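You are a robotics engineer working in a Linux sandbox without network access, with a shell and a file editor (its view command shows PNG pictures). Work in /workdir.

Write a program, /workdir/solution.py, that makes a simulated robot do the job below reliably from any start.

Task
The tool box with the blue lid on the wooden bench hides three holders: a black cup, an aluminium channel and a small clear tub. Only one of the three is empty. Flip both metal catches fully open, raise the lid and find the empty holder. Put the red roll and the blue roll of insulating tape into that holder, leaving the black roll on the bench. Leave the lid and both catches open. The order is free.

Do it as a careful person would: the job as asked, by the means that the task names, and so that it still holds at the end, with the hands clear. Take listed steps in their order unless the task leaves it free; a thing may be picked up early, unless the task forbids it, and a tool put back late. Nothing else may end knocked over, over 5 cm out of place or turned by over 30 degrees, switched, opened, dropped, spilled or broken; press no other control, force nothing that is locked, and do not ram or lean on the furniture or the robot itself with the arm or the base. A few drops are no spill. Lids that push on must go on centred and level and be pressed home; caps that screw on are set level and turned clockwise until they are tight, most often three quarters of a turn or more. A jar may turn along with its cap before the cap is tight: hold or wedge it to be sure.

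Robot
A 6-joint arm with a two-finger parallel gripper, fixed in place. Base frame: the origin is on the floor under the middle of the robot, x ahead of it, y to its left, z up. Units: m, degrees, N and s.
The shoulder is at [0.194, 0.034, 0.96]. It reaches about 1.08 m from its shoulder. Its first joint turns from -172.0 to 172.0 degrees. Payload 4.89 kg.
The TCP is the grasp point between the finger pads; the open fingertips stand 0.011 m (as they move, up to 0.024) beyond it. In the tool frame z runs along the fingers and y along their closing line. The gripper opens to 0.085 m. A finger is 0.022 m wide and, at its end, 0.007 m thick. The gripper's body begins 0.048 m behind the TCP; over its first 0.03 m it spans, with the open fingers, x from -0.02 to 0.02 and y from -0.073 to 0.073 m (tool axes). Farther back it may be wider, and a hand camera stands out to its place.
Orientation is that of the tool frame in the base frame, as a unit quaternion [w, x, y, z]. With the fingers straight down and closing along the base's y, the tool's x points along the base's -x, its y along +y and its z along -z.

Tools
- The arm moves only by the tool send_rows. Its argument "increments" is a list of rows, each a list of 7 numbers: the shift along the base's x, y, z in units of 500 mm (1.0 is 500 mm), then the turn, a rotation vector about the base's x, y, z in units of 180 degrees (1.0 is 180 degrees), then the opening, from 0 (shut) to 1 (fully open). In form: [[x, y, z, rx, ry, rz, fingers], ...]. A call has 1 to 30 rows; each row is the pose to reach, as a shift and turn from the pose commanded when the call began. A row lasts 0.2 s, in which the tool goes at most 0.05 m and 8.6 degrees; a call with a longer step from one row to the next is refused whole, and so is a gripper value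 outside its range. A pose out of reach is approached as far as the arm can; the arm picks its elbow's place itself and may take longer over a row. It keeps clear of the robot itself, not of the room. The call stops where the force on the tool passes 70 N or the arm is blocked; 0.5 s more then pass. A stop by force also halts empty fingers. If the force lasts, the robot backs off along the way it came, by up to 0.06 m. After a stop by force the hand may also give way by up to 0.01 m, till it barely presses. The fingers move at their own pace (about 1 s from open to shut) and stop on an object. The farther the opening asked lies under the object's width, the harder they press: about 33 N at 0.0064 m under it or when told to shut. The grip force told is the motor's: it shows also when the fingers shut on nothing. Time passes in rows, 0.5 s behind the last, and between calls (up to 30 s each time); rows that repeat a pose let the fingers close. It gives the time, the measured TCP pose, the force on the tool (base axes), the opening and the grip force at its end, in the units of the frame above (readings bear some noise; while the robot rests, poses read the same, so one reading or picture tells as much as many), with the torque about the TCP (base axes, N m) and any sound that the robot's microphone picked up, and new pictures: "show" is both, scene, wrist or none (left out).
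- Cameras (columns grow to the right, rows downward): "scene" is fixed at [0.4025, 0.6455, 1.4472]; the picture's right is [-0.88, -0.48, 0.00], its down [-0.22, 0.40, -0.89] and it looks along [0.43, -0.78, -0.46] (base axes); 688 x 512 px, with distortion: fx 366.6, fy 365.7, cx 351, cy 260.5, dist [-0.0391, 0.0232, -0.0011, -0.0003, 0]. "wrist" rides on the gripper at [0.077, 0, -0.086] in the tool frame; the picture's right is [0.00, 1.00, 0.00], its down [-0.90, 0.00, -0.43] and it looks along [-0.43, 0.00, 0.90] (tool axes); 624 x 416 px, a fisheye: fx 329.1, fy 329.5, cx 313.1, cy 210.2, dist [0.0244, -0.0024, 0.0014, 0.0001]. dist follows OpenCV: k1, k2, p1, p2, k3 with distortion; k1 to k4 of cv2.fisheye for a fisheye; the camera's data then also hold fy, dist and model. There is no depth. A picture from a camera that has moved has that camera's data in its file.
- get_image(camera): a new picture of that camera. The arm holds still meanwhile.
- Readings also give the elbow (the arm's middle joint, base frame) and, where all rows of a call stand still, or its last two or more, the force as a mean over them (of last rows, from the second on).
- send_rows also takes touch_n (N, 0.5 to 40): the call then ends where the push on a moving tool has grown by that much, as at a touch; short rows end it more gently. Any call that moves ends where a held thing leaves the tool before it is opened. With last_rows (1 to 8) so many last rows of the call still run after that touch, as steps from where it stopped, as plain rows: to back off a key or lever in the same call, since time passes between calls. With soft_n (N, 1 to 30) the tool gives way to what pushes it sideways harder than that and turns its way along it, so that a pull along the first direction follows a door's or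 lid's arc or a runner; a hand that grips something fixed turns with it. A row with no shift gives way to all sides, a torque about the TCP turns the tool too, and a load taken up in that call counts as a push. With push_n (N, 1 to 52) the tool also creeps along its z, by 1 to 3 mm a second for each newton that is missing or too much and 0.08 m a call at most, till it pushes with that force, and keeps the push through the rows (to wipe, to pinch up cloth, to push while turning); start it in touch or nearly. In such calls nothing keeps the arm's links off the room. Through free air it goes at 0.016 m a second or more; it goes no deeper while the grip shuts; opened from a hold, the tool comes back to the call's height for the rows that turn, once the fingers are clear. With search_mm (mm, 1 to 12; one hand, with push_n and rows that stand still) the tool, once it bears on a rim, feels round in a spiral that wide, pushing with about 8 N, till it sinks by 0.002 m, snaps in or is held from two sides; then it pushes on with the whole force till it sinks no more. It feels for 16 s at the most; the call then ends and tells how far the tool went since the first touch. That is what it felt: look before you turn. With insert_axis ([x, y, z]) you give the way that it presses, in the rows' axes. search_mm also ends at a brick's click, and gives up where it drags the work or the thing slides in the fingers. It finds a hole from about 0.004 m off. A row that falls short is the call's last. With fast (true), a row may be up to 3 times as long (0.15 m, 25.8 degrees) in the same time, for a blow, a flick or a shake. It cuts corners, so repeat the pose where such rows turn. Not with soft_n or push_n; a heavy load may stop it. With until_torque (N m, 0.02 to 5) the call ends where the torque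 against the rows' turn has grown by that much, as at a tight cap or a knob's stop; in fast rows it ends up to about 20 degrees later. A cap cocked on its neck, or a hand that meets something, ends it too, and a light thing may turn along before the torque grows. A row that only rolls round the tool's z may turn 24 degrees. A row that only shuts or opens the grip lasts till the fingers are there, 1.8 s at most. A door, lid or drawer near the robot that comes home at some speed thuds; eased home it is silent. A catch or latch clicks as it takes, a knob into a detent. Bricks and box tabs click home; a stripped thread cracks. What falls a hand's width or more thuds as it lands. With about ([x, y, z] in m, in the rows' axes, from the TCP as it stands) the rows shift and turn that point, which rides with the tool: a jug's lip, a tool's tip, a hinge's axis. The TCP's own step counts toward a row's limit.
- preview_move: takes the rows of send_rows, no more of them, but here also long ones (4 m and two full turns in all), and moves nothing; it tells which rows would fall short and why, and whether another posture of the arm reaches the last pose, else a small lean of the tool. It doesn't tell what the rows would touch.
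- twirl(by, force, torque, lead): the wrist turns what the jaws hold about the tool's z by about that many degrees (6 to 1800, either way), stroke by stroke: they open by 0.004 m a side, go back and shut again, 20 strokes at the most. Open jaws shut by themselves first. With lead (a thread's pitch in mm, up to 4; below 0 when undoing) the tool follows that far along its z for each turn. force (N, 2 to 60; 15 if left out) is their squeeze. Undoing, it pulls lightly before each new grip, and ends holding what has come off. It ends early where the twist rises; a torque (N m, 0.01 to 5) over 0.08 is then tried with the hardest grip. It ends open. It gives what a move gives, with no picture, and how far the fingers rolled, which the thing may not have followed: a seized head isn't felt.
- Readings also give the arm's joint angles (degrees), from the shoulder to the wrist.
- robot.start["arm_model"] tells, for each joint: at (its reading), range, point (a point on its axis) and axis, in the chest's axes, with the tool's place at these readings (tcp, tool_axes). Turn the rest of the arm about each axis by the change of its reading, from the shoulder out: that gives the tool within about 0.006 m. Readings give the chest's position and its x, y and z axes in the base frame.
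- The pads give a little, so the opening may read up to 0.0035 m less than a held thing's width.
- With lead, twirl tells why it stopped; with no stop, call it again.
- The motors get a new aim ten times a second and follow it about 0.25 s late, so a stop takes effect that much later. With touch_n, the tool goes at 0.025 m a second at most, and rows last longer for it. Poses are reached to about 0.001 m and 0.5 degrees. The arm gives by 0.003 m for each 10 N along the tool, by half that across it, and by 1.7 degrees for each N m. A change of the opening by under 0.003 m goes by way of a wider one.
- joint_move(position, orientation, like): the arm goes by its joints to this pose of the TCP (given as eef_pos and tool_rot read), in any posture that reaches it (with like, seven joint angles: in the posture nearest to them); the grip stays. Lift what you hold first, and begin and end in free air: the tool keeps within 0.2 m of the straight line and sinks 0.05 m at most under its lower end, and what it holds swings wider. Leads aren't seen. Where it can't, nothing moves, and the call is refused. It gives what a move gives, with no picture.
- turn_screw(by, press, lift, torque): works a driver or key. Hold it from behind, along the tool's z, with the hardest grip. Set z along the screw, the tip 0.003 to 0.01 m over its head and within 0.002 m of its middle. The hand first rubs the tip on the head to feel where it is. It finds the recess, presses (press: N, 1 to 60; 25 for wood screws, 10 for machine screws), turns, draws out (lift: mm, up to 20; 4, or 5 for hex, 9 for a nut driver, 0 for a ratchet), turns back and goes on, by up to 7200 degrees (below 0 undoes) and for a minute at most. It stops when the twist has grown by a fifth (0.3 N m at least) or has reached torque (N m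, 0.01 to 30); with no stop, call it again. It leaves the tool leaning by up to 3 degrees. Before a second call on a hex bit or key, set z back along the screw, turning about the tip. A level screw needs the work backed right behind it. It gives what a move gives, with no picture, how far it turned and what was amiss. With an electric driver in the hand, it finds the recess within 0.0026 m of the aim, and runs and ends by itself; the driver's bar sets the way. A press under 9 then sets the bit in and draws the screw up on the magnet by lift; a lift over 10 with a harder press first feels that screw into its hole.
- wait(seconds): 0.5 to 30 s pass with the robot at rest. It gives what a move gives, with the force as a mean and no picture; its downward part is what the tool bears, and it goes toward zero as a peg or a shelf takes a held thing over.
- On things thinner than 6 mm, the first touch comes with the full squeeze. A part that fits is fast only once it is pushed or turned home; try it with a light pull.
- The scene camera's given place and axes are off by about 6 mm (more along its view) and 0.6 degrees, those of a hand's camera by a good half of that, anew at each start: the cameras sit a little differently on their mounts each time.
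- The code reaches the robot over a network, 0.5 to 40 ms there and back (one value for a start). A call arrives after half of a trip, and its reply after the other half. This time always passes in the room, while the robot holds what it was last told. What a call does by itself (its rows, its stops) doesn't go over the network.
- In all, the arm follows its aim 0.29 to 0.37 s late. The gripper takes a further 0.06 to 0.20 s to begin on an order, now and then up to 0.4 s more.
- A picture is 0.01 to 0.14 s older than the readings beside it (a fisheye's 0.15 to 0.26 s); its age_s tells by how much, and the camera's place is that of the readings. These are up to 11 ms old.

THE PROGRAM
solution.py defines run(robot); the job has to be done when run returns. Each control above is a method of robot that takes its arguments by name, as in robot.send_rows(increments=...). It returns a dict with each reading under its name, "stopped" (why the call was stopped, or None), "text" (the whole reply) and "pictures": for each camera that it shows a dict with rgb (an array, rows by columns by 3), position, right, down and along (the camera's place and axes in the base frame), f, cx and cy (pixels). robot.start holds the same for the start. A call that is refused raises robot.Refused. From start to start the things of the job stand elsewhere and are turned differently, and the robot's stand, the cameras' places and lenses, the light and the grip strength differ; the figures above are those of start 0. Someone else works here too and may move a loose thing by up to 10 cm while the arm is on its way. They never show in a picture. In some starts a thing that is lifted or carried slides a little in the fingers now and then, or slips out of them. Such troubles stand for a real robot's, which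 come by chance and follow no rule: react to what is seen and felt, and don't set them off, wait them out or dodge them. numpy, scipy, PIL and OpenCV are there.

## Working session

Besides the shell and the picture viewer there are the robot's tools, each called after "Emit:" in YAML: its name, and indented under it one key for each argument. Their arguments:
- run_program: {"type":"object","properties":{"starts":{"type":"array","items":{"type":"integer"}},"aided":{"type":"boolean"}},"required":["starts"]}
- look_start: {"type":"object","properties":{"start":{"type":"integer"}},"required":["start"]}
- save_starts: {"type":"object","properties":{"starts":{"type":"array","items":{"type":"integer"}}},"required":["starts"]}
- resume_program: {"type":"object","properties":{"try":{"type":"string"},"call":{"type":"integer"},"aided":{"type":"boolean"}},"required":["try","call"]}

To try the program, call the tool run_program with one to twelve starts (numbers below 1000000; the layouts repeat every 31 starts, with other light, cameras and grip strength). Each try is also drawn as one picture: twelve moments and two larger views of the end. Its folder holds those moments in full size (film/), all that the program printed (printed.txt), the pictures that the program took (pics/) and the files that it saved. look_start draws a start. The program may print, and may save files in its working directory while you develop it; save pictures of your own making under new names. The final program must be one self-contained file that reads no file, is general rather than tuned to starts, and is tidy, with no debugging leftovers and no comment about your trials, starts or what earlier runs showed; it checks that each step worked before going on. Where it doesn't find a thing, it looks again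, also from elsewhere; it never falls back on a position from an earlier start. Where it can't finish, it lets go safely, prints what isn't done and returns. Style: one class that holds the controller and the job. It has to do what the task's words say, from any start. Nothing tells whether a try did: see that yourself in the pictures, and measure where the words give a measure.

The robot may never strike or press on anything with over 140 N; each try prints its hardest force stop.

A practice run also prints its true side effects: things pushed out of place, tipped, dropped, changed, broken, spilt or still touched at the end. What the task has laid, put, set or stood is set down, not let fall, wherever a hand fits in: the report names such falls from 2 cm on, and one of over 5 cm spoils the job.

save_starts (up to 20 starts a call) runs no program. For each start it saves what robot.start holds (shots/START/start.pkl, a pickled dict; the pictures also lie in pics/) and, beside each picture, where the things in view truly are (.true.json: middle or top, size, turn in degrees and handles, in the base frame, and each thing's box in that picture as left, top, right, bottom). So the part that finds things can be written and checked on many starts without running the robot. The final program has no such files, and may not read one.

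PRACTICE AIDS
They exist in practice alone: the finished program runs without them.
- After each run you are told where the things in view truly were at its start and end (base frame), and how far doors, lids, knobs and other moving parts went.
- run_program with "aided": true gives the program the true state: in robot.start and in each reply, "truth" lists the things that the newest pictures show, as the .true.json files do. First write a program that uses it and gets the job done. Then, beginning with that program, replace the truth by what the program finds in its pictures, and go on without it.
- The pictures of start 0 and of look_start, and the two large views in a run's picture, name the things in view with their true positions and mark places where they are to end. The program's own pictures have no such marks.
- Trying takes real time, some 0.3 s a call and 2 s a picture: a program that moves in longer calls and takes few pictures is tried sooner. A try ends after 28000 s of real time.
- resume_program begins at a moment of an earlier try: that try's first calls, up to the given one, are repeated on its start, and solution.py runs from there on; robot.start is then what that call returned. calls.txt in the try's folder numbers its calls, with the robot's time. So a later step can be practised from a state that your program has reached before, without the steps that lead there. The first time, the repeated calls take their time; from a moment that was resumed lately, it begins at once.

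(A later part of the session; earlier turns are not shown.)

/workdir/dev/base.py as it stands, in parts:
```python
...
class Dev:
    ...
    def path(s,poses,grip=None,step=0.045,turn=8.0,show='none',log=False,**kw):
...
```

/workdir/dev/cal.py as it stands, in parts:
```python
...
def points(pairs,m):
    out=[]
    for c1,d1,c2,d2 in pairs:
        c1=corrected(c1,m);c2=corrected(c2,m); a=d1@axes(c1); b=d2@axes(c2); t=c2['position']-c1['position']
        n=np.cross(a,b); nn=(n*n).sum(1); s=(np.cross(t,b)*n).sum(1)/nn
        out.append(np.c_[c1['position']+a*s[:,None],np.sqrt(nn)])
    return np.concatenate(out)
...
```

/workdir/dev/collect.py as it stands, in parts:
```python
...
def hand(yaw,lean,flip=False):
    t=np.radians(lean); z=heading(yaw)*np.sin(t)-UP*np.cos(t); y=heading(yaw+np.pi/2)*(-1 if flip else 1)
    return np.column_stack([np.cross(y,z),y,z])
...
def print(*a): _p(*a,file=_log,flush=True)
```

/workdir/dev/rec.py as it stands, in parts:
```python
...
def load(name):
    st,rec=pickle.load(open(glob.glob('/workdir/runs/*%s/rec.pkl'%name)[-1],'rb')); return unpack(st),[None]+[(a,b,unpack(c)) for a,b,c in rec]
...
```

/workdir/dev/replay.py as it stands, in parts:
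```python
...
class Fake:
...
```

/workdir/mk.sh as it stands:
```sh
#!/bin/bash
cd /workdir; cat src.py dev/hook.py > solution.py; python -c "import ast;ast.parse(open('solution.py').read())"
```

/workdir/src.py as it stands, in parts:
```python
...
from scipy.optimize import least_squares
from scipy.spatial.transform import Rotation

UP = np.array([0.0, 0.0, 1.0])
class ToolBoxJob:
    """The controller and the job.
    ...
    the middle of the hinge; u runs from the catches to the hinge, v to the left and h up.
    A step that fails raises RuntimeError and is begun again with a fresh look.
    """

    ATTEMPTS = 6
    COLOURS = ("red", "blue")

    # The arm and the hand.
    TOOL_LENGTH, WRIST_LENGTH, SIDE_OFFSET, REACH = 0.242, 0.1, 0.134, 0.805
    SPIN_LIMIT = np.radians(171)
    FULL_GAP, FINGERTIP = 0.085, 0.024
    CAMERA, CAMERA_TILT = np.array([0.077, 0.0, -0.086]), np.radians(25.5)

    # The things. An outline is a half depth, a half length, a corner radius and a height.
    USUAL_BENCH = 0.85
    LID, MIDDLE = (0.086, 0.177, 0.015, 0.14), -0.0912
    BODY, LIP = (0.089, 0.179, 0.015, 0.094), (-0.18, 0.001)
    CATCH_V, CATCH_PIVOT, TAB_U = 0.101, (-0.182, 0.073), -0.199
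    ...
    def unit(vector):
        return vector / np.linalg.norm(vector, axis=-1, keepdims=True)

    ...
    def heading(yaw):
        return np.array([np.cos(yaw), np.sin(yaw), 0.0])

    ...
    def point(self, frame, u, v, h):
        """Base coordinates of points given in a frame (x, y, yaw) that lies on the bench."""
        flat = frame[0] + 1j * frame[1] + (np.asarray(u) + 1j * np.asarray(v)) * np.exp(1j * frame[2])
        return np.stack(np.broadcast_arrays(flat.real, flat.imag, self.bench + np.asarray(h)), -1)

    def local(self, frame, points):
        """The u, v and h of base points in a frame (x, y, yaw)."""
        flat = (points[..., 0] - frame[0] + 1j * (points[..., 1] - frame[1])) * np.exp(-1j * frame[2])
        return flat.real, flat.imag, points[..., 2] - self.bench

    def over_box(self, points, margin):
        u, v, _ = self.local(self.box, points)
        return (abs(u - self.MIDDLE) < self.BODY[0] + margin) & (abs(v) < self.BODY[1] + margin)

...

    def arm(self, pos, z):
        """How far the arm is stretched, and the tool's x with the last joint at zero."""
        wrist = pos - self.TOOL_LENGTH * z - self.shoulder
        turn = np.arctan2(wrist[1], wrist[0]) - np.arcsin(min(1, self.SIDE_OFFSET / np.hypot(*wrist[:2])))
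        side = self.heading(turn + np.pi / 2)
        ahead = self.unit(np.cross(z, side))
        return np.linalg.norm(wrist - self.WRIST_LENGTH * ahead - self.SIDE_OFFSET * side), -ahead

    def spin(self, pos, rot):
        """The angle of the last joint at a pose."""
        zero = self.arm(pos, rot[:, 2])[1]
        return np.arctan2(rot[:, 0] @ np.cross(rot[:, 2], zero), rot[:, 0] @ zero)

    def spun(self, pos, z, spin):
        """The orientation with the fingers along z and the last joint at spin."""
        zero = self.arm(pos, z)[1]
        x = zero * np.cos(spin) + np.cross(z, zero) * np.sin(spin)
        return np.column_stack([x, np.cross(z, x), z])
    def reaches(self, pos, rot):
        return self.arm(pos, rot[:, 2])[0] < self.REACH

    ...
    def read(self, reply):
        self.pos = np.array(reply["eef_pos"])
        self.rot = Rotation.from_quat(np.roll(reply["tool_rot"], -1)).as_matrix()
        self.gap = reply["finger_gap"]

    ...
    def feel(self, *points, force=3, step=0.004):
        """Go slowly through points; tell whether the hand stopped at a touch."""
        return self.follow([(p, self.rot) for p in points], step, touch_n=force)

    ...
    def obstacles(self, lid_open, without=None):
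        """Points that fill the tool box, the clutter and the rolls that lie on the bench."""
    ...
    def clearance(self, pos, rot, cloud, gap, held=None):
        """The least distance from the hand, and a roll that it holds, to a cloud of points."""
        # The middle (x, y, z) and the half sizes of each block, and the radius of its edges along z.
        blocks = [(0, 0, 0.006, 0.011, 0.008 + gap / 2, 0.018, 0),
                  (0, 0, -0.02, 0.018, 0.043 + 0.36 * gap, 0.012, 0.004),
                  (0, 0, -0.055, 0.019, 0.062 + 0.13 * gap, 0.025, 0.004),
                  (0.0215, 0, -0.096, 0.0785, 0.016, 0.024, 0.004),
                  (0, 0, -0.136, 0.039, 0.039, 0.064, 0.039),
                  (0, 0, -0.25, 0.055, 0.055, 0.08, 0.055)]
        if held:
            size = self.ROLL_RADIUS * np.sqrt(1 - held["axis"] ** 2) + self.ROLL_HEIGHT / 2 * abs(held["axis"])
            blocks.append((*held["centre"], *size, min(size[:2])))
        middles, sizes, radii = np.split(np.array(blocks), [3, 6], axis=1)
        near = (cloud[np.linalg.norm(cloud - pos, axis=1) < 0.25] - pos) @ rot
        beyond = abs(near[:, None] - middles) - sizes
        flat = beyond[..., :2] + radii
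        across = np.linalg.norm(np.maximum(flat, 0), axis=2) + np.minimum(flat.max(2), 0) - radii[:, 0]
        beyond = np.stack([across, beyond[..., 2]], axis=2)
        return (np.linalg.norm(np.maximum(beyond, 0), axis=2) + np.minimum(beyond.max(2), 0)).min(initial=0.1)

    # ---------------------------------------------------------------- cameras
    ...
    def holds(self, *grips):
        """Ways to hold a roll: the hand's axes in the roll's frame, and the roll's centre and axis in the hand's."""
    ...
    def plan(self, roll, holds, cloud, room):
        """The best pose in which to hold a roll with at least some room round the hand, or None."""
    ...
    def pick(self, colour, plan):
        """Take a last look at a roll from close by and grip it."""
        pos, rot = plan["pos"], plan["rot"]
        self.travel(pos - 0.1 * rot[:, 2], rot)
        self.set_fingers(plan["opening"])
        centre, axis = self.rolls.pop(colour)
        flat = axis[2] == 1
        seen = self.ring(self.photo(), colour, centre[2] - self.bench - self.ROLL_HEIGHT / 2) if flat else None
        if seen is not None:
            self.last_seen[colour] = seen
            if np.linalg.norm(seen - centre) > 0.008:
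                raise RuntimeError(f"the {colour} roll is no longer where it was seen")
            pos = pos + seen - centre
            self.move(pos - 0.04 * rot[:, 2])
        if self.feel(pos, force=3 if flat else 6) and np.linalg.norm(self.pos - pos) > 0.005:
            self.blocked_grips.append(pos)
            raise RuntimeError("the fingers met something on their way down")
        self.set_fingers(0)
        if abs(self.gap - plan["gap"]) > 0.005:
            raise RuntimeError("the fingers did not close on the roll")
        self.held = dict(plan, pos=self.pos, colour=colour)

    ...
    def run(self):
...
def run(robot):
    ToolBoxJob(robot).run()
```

```bash
cd /workdir && awk '/make_handy \[.blue/{f=1} /raise_lid/{f=0} f' runs/019_start10/log.txt | grep -vE 'image$|gap 0.08[45]' | cut -c1-175 | head -90
```

```text
> make_handy ['blue']
> find_roll ['blue']
  = flat_roll [[0.8305, 0.5275, 0.8595], [0.0, 0.0, 1.0]] 
  = map_clutter None 1230
  = plan None 
> shift_roll ['blue']
  = map_clutter None 1662
  = plan {'gap': 0.017, 'axis': [0.2079, 0.0, -0.9781], 'pos': [0.8437, 0.5096, 0.8798], 'room': 0.0082} 
  = plan {'gap': 0.017, 'axis': [0.2079, 0.0, -0.9781], 'pos': [0.7662, 0.3116, 0.8798], 'room': 0.0495, 'spin_after': 2.7757} 
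  = plan {'gap': 0.017, 'axis': [0.0872, 0.0, -0.9962], 'pos': [0.7595, 0.3543, 0.8789], 'room': 0.0202} 
> pick ['blue', {'gap': 0.017, 'axis': [0.2079, 0.0, -0.9781], 'pos': [0.8437, 0.5096, 0.8798], 'room': 0.0082}]
    79 t149 3 rows  [0.0236, -0.2146, 0.1291] F [-0.5, -0.1, -0.2] gap 0.0341 q 28.0 158.4 
    81 t151 4 rows  [0.0373, -0.2152, 0.0679] F [0.3, -0.2, -0.3] gap 0.0341 q 29.6 158.7 
    82 t153 10 rows T3 [0.0453, -0.2163, 0.0284] F [-0.3, -0.1, -0.5] gap 0.0341 q 29.4 158.8 
    83 t155 3 rows  [0.0454, -0.2172, 0.0286] F [-0.2, 0.8, 0.2] gap 0.0001 q 29.3 158.8 
! pick RuntimeError('the fingers did not close on the roll')
! shift_roll RuntimeError('the fingers did not close on the roll')
! make_handy RuntimeError('the fingers did not close on the roll')
> recover []
    84 t156 4 rows  [0.0279, -0.2154, 0.1066] F [0.3, 0.1, -0.3] gap 0.0001 q 29.3 158.5 
> make_handy ['blue']
> find_roll ['blue']
  = flat_roll [[0.8423, 0.6097, 0.8595], [0.0, 0.0, 1.0]] 
  = map_clutter None 2180
  = plan None 
> shift_roll ['blue']
  = map_clutter None 2684
  = plan {'gap': 0.061, 'axis': [0.4226, 0.0, -0.9063], 'pos': [0.8378, 0.6085, 0.8759], 'room': 0.0093} 
  = plan {'gap': 0.061, 'axis': [0.4226, 0.0, -0.9063], 'pos': [0.7614, 0.329, 0.8759], 'room': 0.0272, 'spin_after': -2.8725} 
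  = plan {'gap': 0.017, 'axis': [0.0872, 0.0, -0.9962], 'pos': [0.7595, 0.3543, 0.8789], 'room': 0.0202} 
> pick ['blue', {'gap': 0.061, 'axis': [0.4226, 0.0, -0.9063], 'pos': [0.8378, 0.6085, 0.8759], 'room': 0.0093}]
    109 t194 3 rows  [0.0752, -0.1203, 0.1154] F [-0.5, 0.7, -0.2] gap 0.0808 q 35.9 -163.7 
    111 t196 4 rows  [0.0958, -0.1331, 0.064] F [0.9, 0.1, 0.1] gap 0.0808 q 30.7 -164.2 
    112 t198 11 rows T3 [0.1115, -0.1378, 0.0435] F [-0.9, -1.0, -0.1] gap 0.0808 q 24.1 -164.4 ['the forearm leant on something, up to 68 N', 'hardest press of base, trunk or
    113 t201 3 rows  [0.111, -0.1408, 0.0449] F [-0.2, -3.3, 29.0] gap 0.0 q 25.2 -164.5 ['the forearm leant on something, up to 68 N', 'hardest press of base, trunk or arm so
! pick RuntimeError('the fingers did not close on the roll')
! shift_roll RuntimeError('the fingers did not close on the roll')
! make_handy RuntimeError('the fingers did not close on the roll')
> recover []
    114 t202 4 rows  [0.0821, -0.1221, 0.0951] F [0.2, -0.3, 0.0] gap 0.0 q 35.2 -163.8 ['hardest press of base, trunk or arm so far: 68 N']
> make_handy ['blue']
> find_roll ['blue']
  = flat_roll [[0.8271, 0.6246, 0.8595], [0.0, 0.0, 1.0]] 
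  = map_clutter None 3508
  = plan None 
> shift_roll ['blue']
  = map_clutter None 3884
  = plan {'gap': 0.061, 'axis': [0.4226, 0.0, -0.9063], 'pos': [0.8247, 0.6206, 0.8759], 'room': 0.0014} 
  = plan {'gap': 0.061, 'axis': [0.4226, 0.0, -0.9063], 'pos': [0.7548, 0.329, 0.8759], 'room': 0.0286, 'spin_after': 2.6262} 
  = plan {'gap': 0.017, 'axis': [0.0872, 0.0, -0.9962], 'pos': [0.7595, 0.3543, 0.8789], 'room': 0.0202} 
> pick ['blue', {'gap': 0.061, 'axis': [0.4226, 0.0, -0.9063], 'pos': [0.8247, 0.6206, 0.8759], 'room': 0.0014}]
    139 t242 3 rows  [0.0726, -0.1355, 0.1149] F [0.4, 0.0, 1.0] gap 0.0802 q 37.7 149.0 ['hardest press of base, trunk or arm so far: 68 N']
    141 t243 4 rows  [0.0934, -0.13, 0.0632] F [1.6, 2.1, 2.6] gap 0.0802 q 32.1 149.6 ['hardest press of base, trunk or arm so far: 68 N']
    142 t244 11 rows T3 [0.0955, -0.1282, 0.0558] F [0.1, 0.8, -0.5] gap 0.0802 q 32.4 149.7 ['hardest press of base, trunk or arm so far: 68 N', "stopped in row 4: the force 
! pick RuntimeError('the fingers met something on their way down')
! shift_roll RuntimeError('the fingers met something on their way down')
! make_handy RuntimeError('the fingers met something on their way down')
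> recover []
    143 t246 4 rows  [0.0625, -0.1367, 0.1284] F [-0.3, 0.6, 0.2] gap 0.0802 q 40.2 148.6 ['hardest press of base, trunk or arm so far: 68 N']
> make_handy ['blue']
> find_roll ['blue']
  = flat_roll [[0.827, 0.6244, 0.8595], [0.0, 0.0, 1.0]] 
  = map_clutter None 4973
  = plan None 
> shift_roll ['blue']
  = map_clutter None 5350
  = plan {'gap': 0.061, 'axis': [0.4226, 0.0, -0.9063], 'pos': [0.8246, 0.6204, 0.8759], 'room': 0.0012} 
  = plan {'gap': 0.061, 'axis': [0.4226, 0.0, -0.9063], 'pos': [0.7548, 0.329, 0.8759], 'room': 0.0286, 'spin_after': 2.626} 
  = plan {'gap': 0.017, 'axis': [0.0872, 0.0, -0.9962], 'pos': [0.7595, 0.3543, 0.8789], 'room': 0.0202} 
> pick ['blue', {'gap': 0.061, 'axis': [0.4226, 0.0, -0.9063], 'pos': [0.8246, 0.6204, 0.8759], 'room': 0.0012}]
    166 t273 3 rows  [0.0718, -0.1353, 0.1162] F [0.8, -0.3, -0.2] gap 0.0803 q 37.9 149.1 ['hardest press of base, trunk or arm so far: 68 N']
    168 t274 4 rows  [0.0929, -0.1275, 0.0615] F [0.5, 0.0, 0.6] gap 0.0803 q 34.2 150.0 ['hardest press of base, trunk or arm so far: 68 N']
    169 t277 10 rows T3 [0.1107, -0.1254, 0.0251] F [-0.6, 0.3, -0.2] gap 0.0803 q 28.1 150.5 ['hardest press of base, trunk or arm so far: 68 N']
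    170 t279 3 rows  [0.1107, -0.1254, 0.0254] F [0.2, -0.1, 0.5] gap 0.0621 q 28.1 150.5 ['hardest press of base, trunk or arm so far: 68 N']
    171 t288 18 rows  [-0.1454, -0.2786, 0.0626] F [-0.4, -0.2, 0.0] gap 0.0621 q 89.4 148.5 ['hardest press of base, trunk or arm so far: 68 N']
> set_down [[0.7548, 0.329, 0.8759]]
    172 t291 13 rows T3 [-0.1446, -0.2805, 0.0254] F [-0.3, 0.6, 1.0] gap 0.0621 q 90.6 148.4 ['hardest press of base, trunk or arm so far: 68 N', "stopped in row 12: the forc
    173 t292 3 rows  [-0.1446, -0.2805, 0.0254] F [-0.2, -0.1, 0.5] gap 0.0792 q 90.6 148.4 ['hardest press of base, trunk or arm so far: 68 N']
    174 t294 7 rows  [-0.1622, -0.2808, 0.0606] F [-0.3, 1.1, 1.0] gap 0.0792 q 92.4 147.6 ['hardest press of base, trunk or arm so far: 68 N']
    175 t296 4 rows  [-0.1913, -0.2799, 0.1241] F [-1.0, 0.1, 0.1] gap 0.0792 q 93.8 146.1 ['hardest press of base, trunk or arm so far: 68 N']
> find_roll ['blue']
  = flat_roll [[0.7595, 0.3324, 0.8595], [0.0, 0.0, 1.0]] 
  = map_clutter None 5549
> make_handy ['blue']
  = plan {'gap': 0.017, 'axis': [0.0872, 0.0, -0.9962], 'pos': [0.7739, 0.3157, 0.8789], 'room': 0.057} 
  = plan {'gap': 0.017, 'axis': [0.0872, 0.0, -0.9962], 'end': -1, 'spin_after': -0.0586, 'room_after': 0.0023, 'pos': [0.7554, 0.3541, 0.8789], 'room': 0.019} 
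> pick ['blue', {'gap': 0.017, 'axis': [0.0872, 0.0, -0.9962], 'end': -1, 'spin_after': -0.0586, 'room_after': 0.0023, 'pos': [0.7554, 0.3541, 0.8789], 'room': 0.019}]
    252 t429 3 rows  [-0.1176, -0.2676, 0.1286] F [1.2, -0.9, 0.4] gap 0.034 q 47.7 2.7 ['hardest press of base, trunk or arm so far: 68 N']
    254 t430 4 rows  [-0.1195, -0.2635, 0.0685] F [0.2, 0.3, -0.4] gap 0.034 q 55.0 2.9 ['hardest press of base, trunk or arm so far: 68 N']
    255 t433 10 rows T3 [-0.1219, -0.2635, 0.0293] F [-0.4, 0.2, 0.1] gap 0.034 q 58.7 2.8 ['hardest press of base, trunk or arm so far: 68 N']
```

```bash
cd /workdir && grep -l "leant" runs/*/log.txt; grep -h "leant" runs/*/log.txt | cut -c1-200 | head; python dev/rec.py 019_start10:80,86,90,110,140,167; ls runs/019_start10/film
```

```text
runs/019_start10/log.txt
    112 t198 11 rows T3 [0.1115, -0.1378, 0.0435] F [-0.9, -1.0, -0.1] gap 0.0808 q 24.1 -164.4 ['the forearm leant on something, up to 68 N', 'hardest press of base, trunk or arm so far: 68 N']
    113 t201 3 rows  [0.111, -0.1408, 0.0449] F [-0.2, -3.3, 29.0] gap 0.0 q 25.2 -164.5 ['the forearm leant on something, up to 68 N', 'hardest press of base, trunk or arm so far: 68 N']
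00_0s.png
01_23s.png
02_48s.png
03_74s.png
04_103s.png
05_133s.png
06_168s.png
07_210s.png
08_261s.png
09_327s.png
10_405s.png
11_484s.pngTraceback (most recent call last):
  File "/workdir/dev/rec.py", line 19, in <module>
    im=pic(rec,int(n))['rgb'].copy(); cv2.putText(im,name[-3:]+':'+n,(5,20),0,0.6,(255,255,0),2); ims.append(im)
       ~~~^^^^^^^^^^^^
  File "/workdir/dev/rec.py", line 10, in pic
    def pic(rec,n): return list(rec[n][2]['pictures'].values())[0]
                           ~~~~~~~~~~~~~~~~~~~~~~~~~~~~~~~~~~~~^^^
IndexError: list index out of range
```

View /workdir/v/m.png

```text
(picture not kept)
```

```bash
cd /workdir && grep -E 'image$' runs/019_start10/log.txt | awk '{printf $1" "}'; python dev/rec.py 019_start10:80,87,91,110,140,167
```

```text
1 4 6 9 11 13 15 17 19 21 23 25 37 49 51 53 55 57 59 61 63 65 67 69 71 73 75 77 80 87 89 91 93 95 97 99 101 103 105 110 119 121 123 125 127 129 131 133 135 137 140 146 148 150 152 154 156 158 160 162 164 167 178 180 182 184 186 188 201 203 205 207 209 211 213 215 217 219 221 223 226 231 239 241 243 245 247 249 253 258 267 269 271 273 275 277 279 281 283 285 287 289 
```

View /workdir/v/m.png

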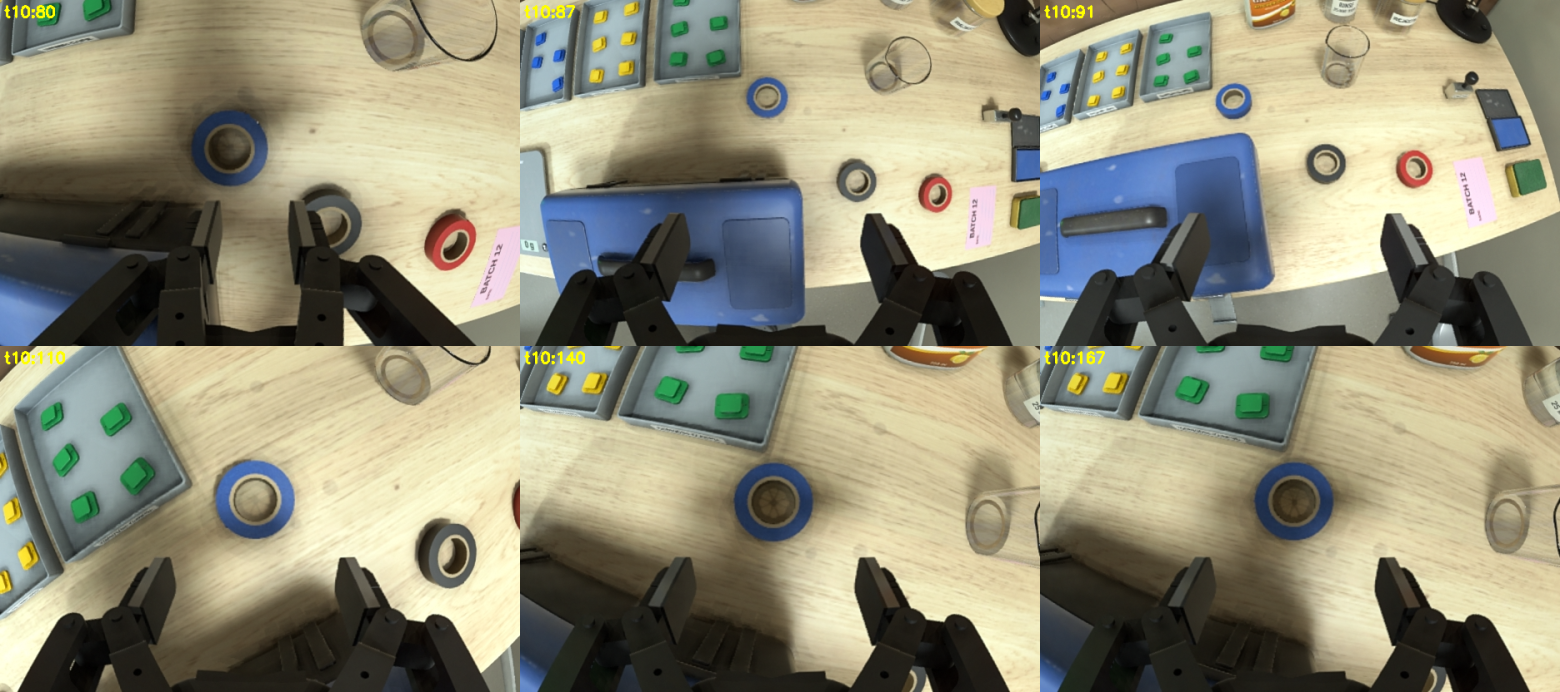

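```bash
cd /workdir && cp src.py dev/src_v3.py && python - <<'EOF'
import sys; sys.path.insert(0,'dev'); from rec import *
st,rec=load('019_start10')
for k,v in st['arm_model'].items(): print(k,np.round(v,3).tolist() if not isinstance(v,(str,dict)) else v)
for n in (112,113,141,142,168,169): print(n,rec[n][2]['eef_pos'],rec[n][2]['elbow'],rec[n][2]['joint angles'],rec[n][2]['contact_force'],rec[n][2]['torque'])
print([k for k in rec[112][2]]); print(rec[112][2]['text'])
EOF
```

```text
at [8.23, -6.87, 0.0, 77.12, 70.24, 90.01, 8.21]
range [[-170.0, 170.0], [-95.0, 112.0], [0.0, 0.0], [2.0, 164.0], [-66.0, 273.0], [-170.0, 170.0], [-175.0, 175.0]]
point [[0.06, 0.0, 0.0], [0.04, 0.137, 0.0], [0.04, 0.137, 0.0], [0.009, -0.0, 0.422], [0.374, 0.052, 0.554], [0.356, 0.178, 0.554], [0.455, 0.192, 0.454]]
axis [[0.0, 0.0, 1.0], [-0.143, 0.99, 0.0], [0.0, 0.0, 0.0], [-0.143, 0.99, 0.0], [0.143, -0.99, 0.0], [-0.99, -0.143, 0.0], [0.0, -0.0, -1.0]]Traceback (most recent call last):
  File "<stdin>", line 3, in <module>
    return _wrapfunc(a, 'round', decimals=decimals, out=out)
    return _wrapit(obj, method, *args, **kwds)
    result = getattr(arr, method)(*args, **kwds)
numpy._core._exceptions._UFuncOutputCastingError: Cannot cast ufunc 'multiply' output from dtype('float64') to dtype('bool') with casting rule 'same_kind'
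```

```bash
cd /workdir && python - <<'EOF'
import sys; sys.path.insert(0,'dev'); from rec import *
st,rec=load('019_start10')
for n in (112,113,141,142,168,169): print(n,rec[n][2]['eef_pos'],rec[n][2]['elbow'],rec[n][2]['joint angles'],rec[n][2]['contact_force'],rec[n][2]['torque'])
print([k for k in rec[112][2]]); print(rec[112][2]['stopped'], rec[112][2]['text'][-300:])
EOF
python - <<'EOF'
s=open('/workdir/src.py').read()
def rep(a,b,n=1):
    global s
    assert s.count(a)==n,(s.count(a),a); s=s.replace(a,b)
rep('''    TOOL_LENGTH, WRIST_LENGTH, SIDE_OFFSET, REACH = 0.242, 0.1, 0.134, 0.805
''','''    UPPER_ARM, FOREARM, SIDE_OFFSET, WRIST_LENGTH, TOOL_LENGTH = 0.425, 0.392, 0.134, 0.1, 0.242
    REACH, LINK_RADIUS = 0.805, 0.045
''')
rep('''    def arm(self, pos, z):
        """How far the arm is stretched, and the tool's x with the last joint at zero."""
        wrist = pos - self.TOOL_LENGTH * z - self.shoulder
        turn = np.arctan2(wrist[1], wrist[0]) - np.arcsin(min(1, self.SIDE_OFFSET / np.hypot(*wrist[:2])))
        side = self.heading(turn + np.pi / 2)
        ahead = self.unit(np.cross(z, side))
        return np.linalg.norm(wrist - self.WRIST_LENGTH * ahead - self.SIDE_OFFSET * side), -ahead
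''','''    def arm(self, pos, z):
        """The forearm's end seen from the shoulder, the tool's x with the last joint at zero, and the elbow's axis."""
        wrist = pos - self.TOOL_LENGTH * z - self.shoulder
        turn = np.arctan2(wrist[1], wrist[0]) - np.arcsin(min(1, self.SIDE_OFFSET / np.hypot(*wrist[:2])))
        side = self.heading(turn + np.pi / 2)
        ahead = self.unit(np.cross(z, side))
        return wrist - self.WRIST_LENGTH * ahead - self.SIDE_OFFSET * side, -ahead, side

    def links(self, pos, z):
        """Points along the middle of the forearm and of the wrist's two links."""
        end, back, side = self.arm(pos, z)
        stretch = np.linalg.norm(end)
        bend = np.arccos(min(1, (stretch ** 2 + self.FOREARM ** 2 - self.UPPER_ARM ** 2) / (2 * stretch * self.FOREARM)))
        forearm = self.FOREARM * (np.cross(end, side) * np.sin(bend) - end * np.cos(bend)) / stretch
        return self.shoulder + end + np.r_[np.linspace(0, forearm, 12), np.linspace(-0.02 * side, 0.12 * side, 6),
                                           self.SIDE_OFFSET * side - np.linspace(-0.015 * back, 0.11 * back, 6)]
''')
rep('return self.arm(pos, rot[:, 2])[0] < self.REACH','return np.linalg.norm(self.arm(pos, rot[:, 2])[0]) < self.REACH')
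open('/workdir/src.py','w').write(s)
EOF
cat > /workdir/dev/links.py <<'EOF'
import sys,pickle,time; sys.path.insert(0,'/workdir/dev'); from replay import *
from scipy.spatial.distance import cdist
m=mod('src.py')
for pat in sys.argv[1:]:
 for d in sorted(glob.glob('/workdir/runs/%s*'%pat)):
  name=d.split('/')[-1]; st,rec=load(name)
  class R: start=st
  j=m.ToolBoxJob(R); out=[]; err=0
  for n in range(1,len(rec)):
    kind,kw,rep=rec[n]
    if kind=='get_image': j.__dict__.update(rep['state']); continue
    j.read(rep)
    if j.box is None or n<20: continue
    L=j.links(j.pos,j.rot[:,2]); err=max(err,np.linalg.norm(L[11]-rep['elbow'])); D=cdist(L,j.obstacles(j.lid_open)); out.append((round(D.min()-0.045,3),n,int(D.min(1).argmin())))
  print(name,'elbow err %.3f'%err,[(float(a),b,c) for a,b,c in sorted(out)[:6 if '019_start10' in name else 2]])
EOF
cd /workdir; python dev/links.py 019 013 014 015
```

```text
112 [0.8351, 0.6107, 0.8935] [0.4002, 0.2198, 1.0998] [32.2, 70.8, 0.0, 24.1, 119.7, 97.4, -164.4] [-0.9, -1.0, -0.1] [0.02, 0.01, 0.02]
113 [0.8369, 0.6083, 0.8949] [0.394, 0.2182, 1.1051] [32.1, 70.1, 0.0, 25.2, 120.4, 97.5, -164.5] [-0.2, -3.3, 29.0] [-0.18, 0.0, 0.01]
141 [0.8168, 0.6034, 0.9132] [0.3983, 0.1825, 1.1436] [27.3, 64.4, 0.0, 32.1, 117.1, 77.0, 149.6] [1.6, 2.1, 2.6] [-0.38, 0.36, 0.0]
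142 [0.817, 0.6062, 0.9058] [0.3993, 0.1853, 1.1389] [27.5, 64.9, 0.0, 32.4, 118.1, 76.9, 149.7] [0.1, 0.8, -0.5] [-0.07, 0.04, -0.02]
168 [0.8147, 0.6049, 0.9115] [0.3931, 0.1852, 1.1483] [27.5, 63.7, 0.0, 34.2, 119.5, 76.9, 150.0] [0.5, 0.0, 0.6] [0.01, 0.02, 0.03]
169 [0.8258, 0.6189, 0.8751] [0.4066, 0.1942, 1.1095] [27.9, 69.5, 0.0, 28.1, 119.1, 77.1, 150.5] [-0.6, 0.3, -0.2] [-0.03, -0.03, 0.0]
['stopped', 'text', 'clock', 'eef_pos', 'tool_rot', 'contact_force', 'torque', 'finger_gap', 'finger_force', 'joint angles', 'elbow', "joints allow a turn about the tool's z of", 'the forearm leant on something, up to 68 N', 'chest position', 'chest axes', 'hardest press of base, trunk or arm so far', 'truth', 'pictures']
None elbow: [0.4002, 0.2198, 1.0998]
joints allow a turn about the tool's z of: [340.0, -10.0]
the forearm leant on something, up to 68 N
chest position: [-0.0017, -0.0013, 0.9601]
chest axes: [[1.0, 0.0, 0.002], [0.0, 1.0, 0.0014], [-0.002, -0.0014, 1.0]]
hardest press of base, trunk or arm so far: 68 N
019_start0 elbow err 0.010 [(0.099, 73, 18), (0.099, 74, 18)]
019_start10 elbow err 0.012 [(-0.017, 112, 18), (-0.016, 113, 18), (-0.001, 169, 18), (-0.001, 170, 18), (0.007, 111, 18), (0.021, 142, 18)]
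019_start2 elbow err 0.010 [(0.077, 128, 23), (0.077, 129, 23)]
013_start62 elbow err 0.011 [(0.105, 168, 23), (0.105, 169, 23)]
013_start64 elbow err 0.010 [(0.033, 114, 23), (0.033, 115, 23)]
013_start71 elbow err 0.012 [(0.06, 141, 23), (0.06, 142, 23)]
013_start72 elbow err 0.012 [(0.048, 76, 18), (0.048, 77, 18)]
013_start73 elbow err 0.011 [(0.028, 133, 23), (0.028, 134, 23)]
013_start75 elbow err 0.012 [(0.066, 66, 18), (0.066, 67, 18)]
013_start82 elbow err 0.010 [(0.06, 147, 23), (0.06, 148, 23)]
013_start84 elbow err 0.010 [(0.033, 118, 23), (0.034, 119, 23)]
014_start63 elbow err 0.011 [(0.06, 99, 23), (0.06, 100, 23)]
014_start66 elbow err 0.011 [(0.057, 118, 23), (0.057, 119, 23)]
014_start67 elbow err 0.012 [(0.059, 115, 23), (0.059, 116, 23)]
014_start68 elbow err 0.010 [(0.103, 114, 23), (0.103, 115, 23)]
014_start69 elbow err 0.012 [(0.059, 99, 23), (0.059, 100, 23)]
014_start70 elbow err 0.010 [(0.077, 98, 23), (0.077, 99, 23)]
014_start74 elbow err 0.010 [(0.1, 114, 23), (0.1, 115, 23)]
014_start76 elbow err 0.010 [(0.099, 118, 23), (0.1, 117, 23)]
014_start77 elbow err 0.011 [(0.061, 115, 23), (0.061, 116, 23)]
014_start78 elbow err 0.011 [(0.063, 115, 23), (0.063, 116, 23)]
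014_start79 elbow err 0.011 [(0.102, 118, 23), (0.102, 119, 23)]
015_start80 elbow err 0.012 [(0.063, 116, 23), (0.065, 115, 23)]
015_start81 elbow err 0.010 [(0.06, 99, 23), (0.061, 100, 23)]
015_start83 elbow err 0.011 [(0.03, 101, 23), (0.031, 102, 23)]
015_start85 elbow err 0.011 [(0.105, 143, 23), (0.105, 144, 23)]
015_start86 elbow err 0.011 [(0.044, 111, 21), (0.044, 112, 21)]
015_start87 elbow err 0.012 [(0.102, 114, 23), (0.102, 115, 23)]
015_start88 elbow err 0.010 [(0.061, 100, 23), (0.061, 101, 23)]
015_start89 elbow err 0.011 [(0.06, 135, 23), (0.06, 136, 23)]
015_start90 elbow err 0.010 [(0.061, 158, 23), (0.062, 159, 23)]
015_start91 elbow err 0.011 [(0.059, 117, 23), (0.059, 118, 23)]
015_start92 elbow err 0.011 [(0.098, 66, 18), (0.098, 67, 18)]
```

```bash
cd /workdir && python - <<'EOF'
s=open('/workdir/src.py').read()
def rep(a,b,n=1):
    global s
    assert s.count(a)==n,(s.count(a),a); s=s.replace(a,b)
rep("REACH, LINK_RADIUS = 0.805, 0.045","REACH, LINK_RADIUS = 0.805, 0.05")
rep('''from scipy.spatial.transform import Rotation
''','''from scipy.spatial.distance import cdist
from scipy.spatial.transform import Rotation
''')
rep('''"""The least distance from the hand, and a roll that it holds, to a cloud of points."""''','''"""The least distance from the arm, the hand and a roll that it holds to a cloud of points."""''')
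rep('''        return (np.linalg.norm(np.maximum(beyond, 0), axis=2) + np.minimum(beyond.max(2), 0)).min(initial=0.1)
''','''        hand = np.linalg.norm(np.maximum(beyond, 0), axis=2) + np.minimum(beyond.max(2), 0)
        links = self.links(pos, rot[:, 2])
        arm = cdist(links, cloud[cloud[:, 2] > links[:, 2].min() - 0.1]) - self.LINK_RADIUS
        return min(hand.min(initial=0.1), arm.min(initial=0.1))
''')
rep('''        bend = np.arccos(min(1, (stretch ** 2 + self.FOREARM ** 2 - self.UPPER_ARM ** 2) / (2 * stretch * self.FOREARM)))
        forearm = self.FOREARM * (np.cross(end, side) * np.sin(bend) - end * np.cos(bend)) / stretch
''','''        along = min(self.FOREARM, (stretch ** 2 + self.FOREARM ** 2 - self.UPPER_ARM ** 2) / (2 * stretch))
        forearm = (np.cross(end, side) * np.sqrt(self.FOREARM ** 2 - along ** 2) - end * along) / stretch
''')
open('/workdir/src.py','w').write(s)
EOF
cat > dev/picks.py <<'EOF'
import sys,pickle; sys.path.insert(0,'/workdir/dev'); from replay import *
for name in sys.argv[1:]:
    m=mod('dev/src_v1_works.py'); r=Fake(name,10**6); j=m.ToolBoxJob(r); out=[]; f=j.pick
    def pick(c,p):
        out.append((c,{k:(dict(v) if isinstance(v,dict) else v) for k,v in j.__dict__.items() if k not in('robot','pick')},p)); return f(c,p)
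    j.pick=pick; j.run(); pickle.dump(out,open('/workdir/dev/pk_%s.pkl'%name,'wb'))
EOF
names=($(ls runs | grep -E '^01[2-5]_')); (python dev/picks.py ${names[@]:0:16} > /tmp/a.txt 2>&1 &  python dev/picks.py ${names[@]:16} > /tmp/b.txt 2>&1; wait); grep -i error /tmp/a.txt /tmp/b.txt
python - <<'EOF'
import sys,pickle; sys.path.insert(0,'/workdir/dev'); from replay import *
m=mod('/workdir/src.py')
for f in sorted(glob.glob('/workdir/dev/pk_*.pkl')):
    P=pickle.load(open(f,'rb'))
    for (c,s,p),(c2,s2,p2) in zip(P,P[1:]):
        if c==c2:
            j=m.ToolBoxJob.__new__(m.ToolBoxJob); j.__dict__.update(s)
            a,b=np.array(j.local(j.box,s['rolls'][c][0])),np.array(j.local(j.box,s2['rolls'][c][0])); print(f[16:-4],c,s['lid_open'],a[:2].round(3),b[:2].round(3),np.linalg.norm(a-b).round(3))
EOF
```

```text
013_start62 red False [ 0.09  -0.444] [-0.003 -0.416] 0.098
013_start62 blue True [-0.177 -0.476] [-0.124 -0.436] 0.067
013_start64 blue True [ 0.07  -0.299] [ 0.042 -0.343] 0.052
013_start71 red True [ 0.12  -0.436] [ 0.041 -0.375] 0.1
013_start73 red False [ 0.055 -0.465] [-0.004 -0.417] 0.076
013_start75 red False [ 0.058 -0.372] [-0.05  -0.417] 0.116
013_start82 red False [ 0.098 -0.448] [ 0.039 -0.415] 0.067
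014_start76 red True [-0.038 -0.434] [-0.035 -0.364] 0.071
014_start79 red True [-0.098 -0.458] [-0.131 -0.4  ] 0.066
014_start79 blue True [-0.001 -0.449] [-0.051 -0.371] 0.092
015_start89 red True [-0.164 -0.419] [-0.158 -0.471] 0.052
015_start90 blue True [-0.121 -0.272] [-0.167 -0.343] 0.085
015_start90 blue True [-0.168 -0.343] [-0.128 -0.305] 0.055
015_start92 red False [ 0.056 -0.367] [-0.006 -0.414] 0.078
015_start92 red True [-0.003 -0.414] [ 0.036 -0.34 ] 0.084
```

```bash
cd /workdir && cat > dev/mc.py <<'EOF'
import sys,pickle; sys.path.insert(0,'/workdir/dev'); from replay import *
m=mod('/workdir/src.py'); part=int(sys.argv[1]); res=[]
for f in sorted(glob.glob('/workdir/dev/pk_*.pkl'))[part::2]:
    seen=set()
    for c,s,p in pickle.load(open(f,'rb')):
        if (c,s['lid_open']) in seen: continue
        seen.add((c,s['lid_open']))
        j=m.ToolBoxJob.__new__(m.ToolBoxJob); j.__dict__.update(s); j.blocked_grips=[]
        cloud=j.obstacles(j.lid_open,c); low=cloud[cloud[:,2]<j.bench+0.03]; c0=j.rolls[c][0]; n=bad=marg=0
        for r,a in [(r,a) for r in (0.06,0.09) for a in np.radians(np.arange(0,360,30)+(r>0.07)*15)]:
            q=c0+r*j.heading(a); u,v,_=j.local(j.box,q)
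            if u<-0.18 or np.linalg.norm((low-q)[:,:2],axis=1).min()<0.04 or j.over_box(q,0.03): continue
            n+=1
            pl=j.plan((q,m.UP),j.holds(j.WALL_GRIP),cloud,0.004) if (u>-0.03 or abs(v)<0.27) else dict(room=0.02)
            pl=pl or j.plan((q,m.UP),j.holds(j.OUTER_GRIP,j.WALL_GRIP),cloud,-0.03)
            room=pl['room'] if pl else -0.05; res.append((f[16:-4],c,j.lid_open,u,v,room)); bad+=room<-0.008; marg+=-0.008<=room<0.002
        print(f[16:-4],c,j.lid_open,np.round(j.local(j.box,c0)[:2],3),n,'bad',bad,'marginal',marg,flush=True)
pickle.dump(res,open('/workdir/dev/mc%d.pkl'%part,'wb'))
EOF
export OMP_NUM_THREADS=1; (python dev/mc.py 0 > /tmp/a.txt 2>&1 & python dev/mc.py 1 > /tmp/b.txt 2>&1; wait); cat /tmp/a.txt /tmp/b.txt | sort | grep -v 'bad 0 marginal 0'; cat /tmp/a.txt /tmp/b.txt | wc -l
```

```text
013_start62 red False [ 0.09  -0.444] 13 bad 3 marginal 0
013_start71 red True [ 0.12  -0.436] 16 bad 0 marginal 1
013_start72 blue False [ 0.049 -0.194] 8 bad 0 marginal 3
013_start73 red False [ 0.055 -0.465] 19 bad 5 marginal 0
013_start73 red True [-0.004 -0.417] 15 bad 2 marginal 2
013_start75 red False [ 0.058 -0.372] 11 bad 2 marginal 0
013_start82 red False [ 0.098 -0.448] 15 bad 4 marginal 1
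013_start84 red True [ 0.133 -0.452] 10 bad 0 marginal 1
015_start85 blue False [ 0.045 -0.402] 17 bad 0 marginal 1
015_start86 blue True [ 0.074 -0.241] 6 bad 1 marginal 1
69
```

```bash
cd /workdir && python - <<'EOF'
import sys,pickle; sys.path.insert(0,'/workdir/dev'); from replay import *
m=mod('/workdir/src.py')
res=pickle.load(open('dev/mc0.pkl','rb'))+pickle.load(open('dev/mc1.pkl','rb')); print(len(res))
for name,c,lo,u,v,room in sorted(res):
    if room<-0.008:
        s=next(s for c2,s,p in pickle.load(open('dev/pk_%s.pkl'%name,'rb')) if c2==c and s['lid_open']==lo)
        j=m.ToolBoxJob.__new__(m.ToolBoxJob); j.__dict__.update(s); j.blocked_grips=[]; q=j.point(j.box,u,v,0.0095)
        free=j.plan((q,m.UP),j.holds(j.OUTER_GRIP),np.array([[0,0,0.]]),-1)
        cloud=j.obstacles(lo,c); d=np.linalg.norm((cloud-q)[:,:2],axis=1); k=d.argmin()
        print(name,c,lo,'u %.3f v %.3f room %.3f dist %.3f'%(u,v,room,np.linalg.norm((q-j.shoulder)[:2])),'reachable' if free else 'OUT',np.round(j.local(j.box,cloud[k]),3))
EOF
```

```text
944
013_start62 red False u 0.090 v -0.504 room -0.050 dist 1.060 OUT [ 0.081 -0.549  0.012]
013_start62 red False u 0.154 v -0.507 room -0.050 dist 1.116 OUT [ 0.131 -0.463  0.012]
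013_start62 red False u 0.177 v -0.467 room -0.050 dist 1.116 OUT [ 0.135 -0.455  0.012]
013_start73 red False u 0.097 v -0.508 room -0.050 dist 1.082 OUT [ 0.076 -0.55   0.016]
013_start73 red False u 0.113 v -0.481 room -0.050 dist 1.084 OUT [ 0.115 -0.556  0.016]
013_start73 red False u 0.113 v -0.450 room -0.050 dist 1.072 OUT [ 0.15  -0.386  0.092]
013_start73 red False u 0.133 v -0.510 room -0.050 dist 1.115 OUT [ 0.115 -0.556  0.016]
013_start73 red False u 0.145 v -0.465 room -0.050 dist 1.107 OUT [ 0.15  -0.386  0.092]
013_start73 red True u 0.041 v -0.495 room -0.016 dist 1.026 reachable [ 0.033 -0.443  0.012]
013_start73 red True u 0.074 v -0.462 room -0.016 dist 1.041 reachable [ 0.033 -0.443  0.012]
013_start75 red False u 0.100 v -0.415 room -0.050 dist 1.066 OUT [ 0.135 -0.373  0.092]
013_start75 red False u 0.103 v -0.450 room -0.050 dist 1.083 OUT [ 0.15  -0.381  0.092]
013_start82 red False u 0.141 v -0.490 room -0.050 dist 1.065 OUT [ 0.139 -0.429  0.012]
013_start82 red False u 0.143 v -0.525 room -0.050 dist 1.084 OUT [ 0.106 -0.563  0.072]
013_start82 red False u 0.176 v -0.492 room -0.050 dist 1.098 OUT [ 0.238 -0.493  0.04 ]
013_start82 red False u 0.188 v -0.447 room -0.050 dist 1.091 OUT [ 0.139 -0.429  0.012]
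015_start86 blue True u 0.164 v -0.241 room -0.009 dist 1.017 reachable [ 0.163 -0.297  0.096]
```

```bash
cd /workdir && python - <<'EOF'
import sys; sys.path.insert(0,'dev'); from rec import *
E=[]
for d in sorted(glob.glob('runs/01[2-9]_*')):
    st,rec=pickle.load(open(d+'/rec.pkl','rb')); pos=np.array(st['eef_pos'])
    for n,(kind,kw,rep) in enumerate(rec):
        if kind!='send_rows': continue
        new=np.array(rep['eef_pos'])
        if 'touch_n' in kw and not rep['stopped'] and rep['finger_gap']>0.025: E.append((round(float(np.linalg.norm(pos+0.5*np.array(kw['increments'][-1][:3])-new)),4),d[5:],n+1))
        pos=new
print(len(E),sorted(E)[-6:])
EOF
```

```text
171 [(0.0037, '018_start22', 153), (0.0038, '016_start3', 109), (0.0039, '012_start3', 109), (0.004, '016_start3', 93), (0.0043, '012_start3', 93), (0.0179, '019_start10', 112)]
```

```bash
cd /workdir && python - <<'EOF'
s=open('/workdir/src.py').read()
a='''        if self.feel(pos, force=3 if flat else 6) and np.linalg.norm(self.pos - pos) > 0.005:
'''
b='''        self.feel(pos, force=3 if flat else 6)
        if np.linalg.norm(self.pos - pos) > 0.007:
'''
assert a in s; open('/workdir/src.py','w').write(s.replace(a,b))
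EOF
awk 'length>120{print NR": "length}' src.py; ./mk.sh
```

```text
(no output)
```

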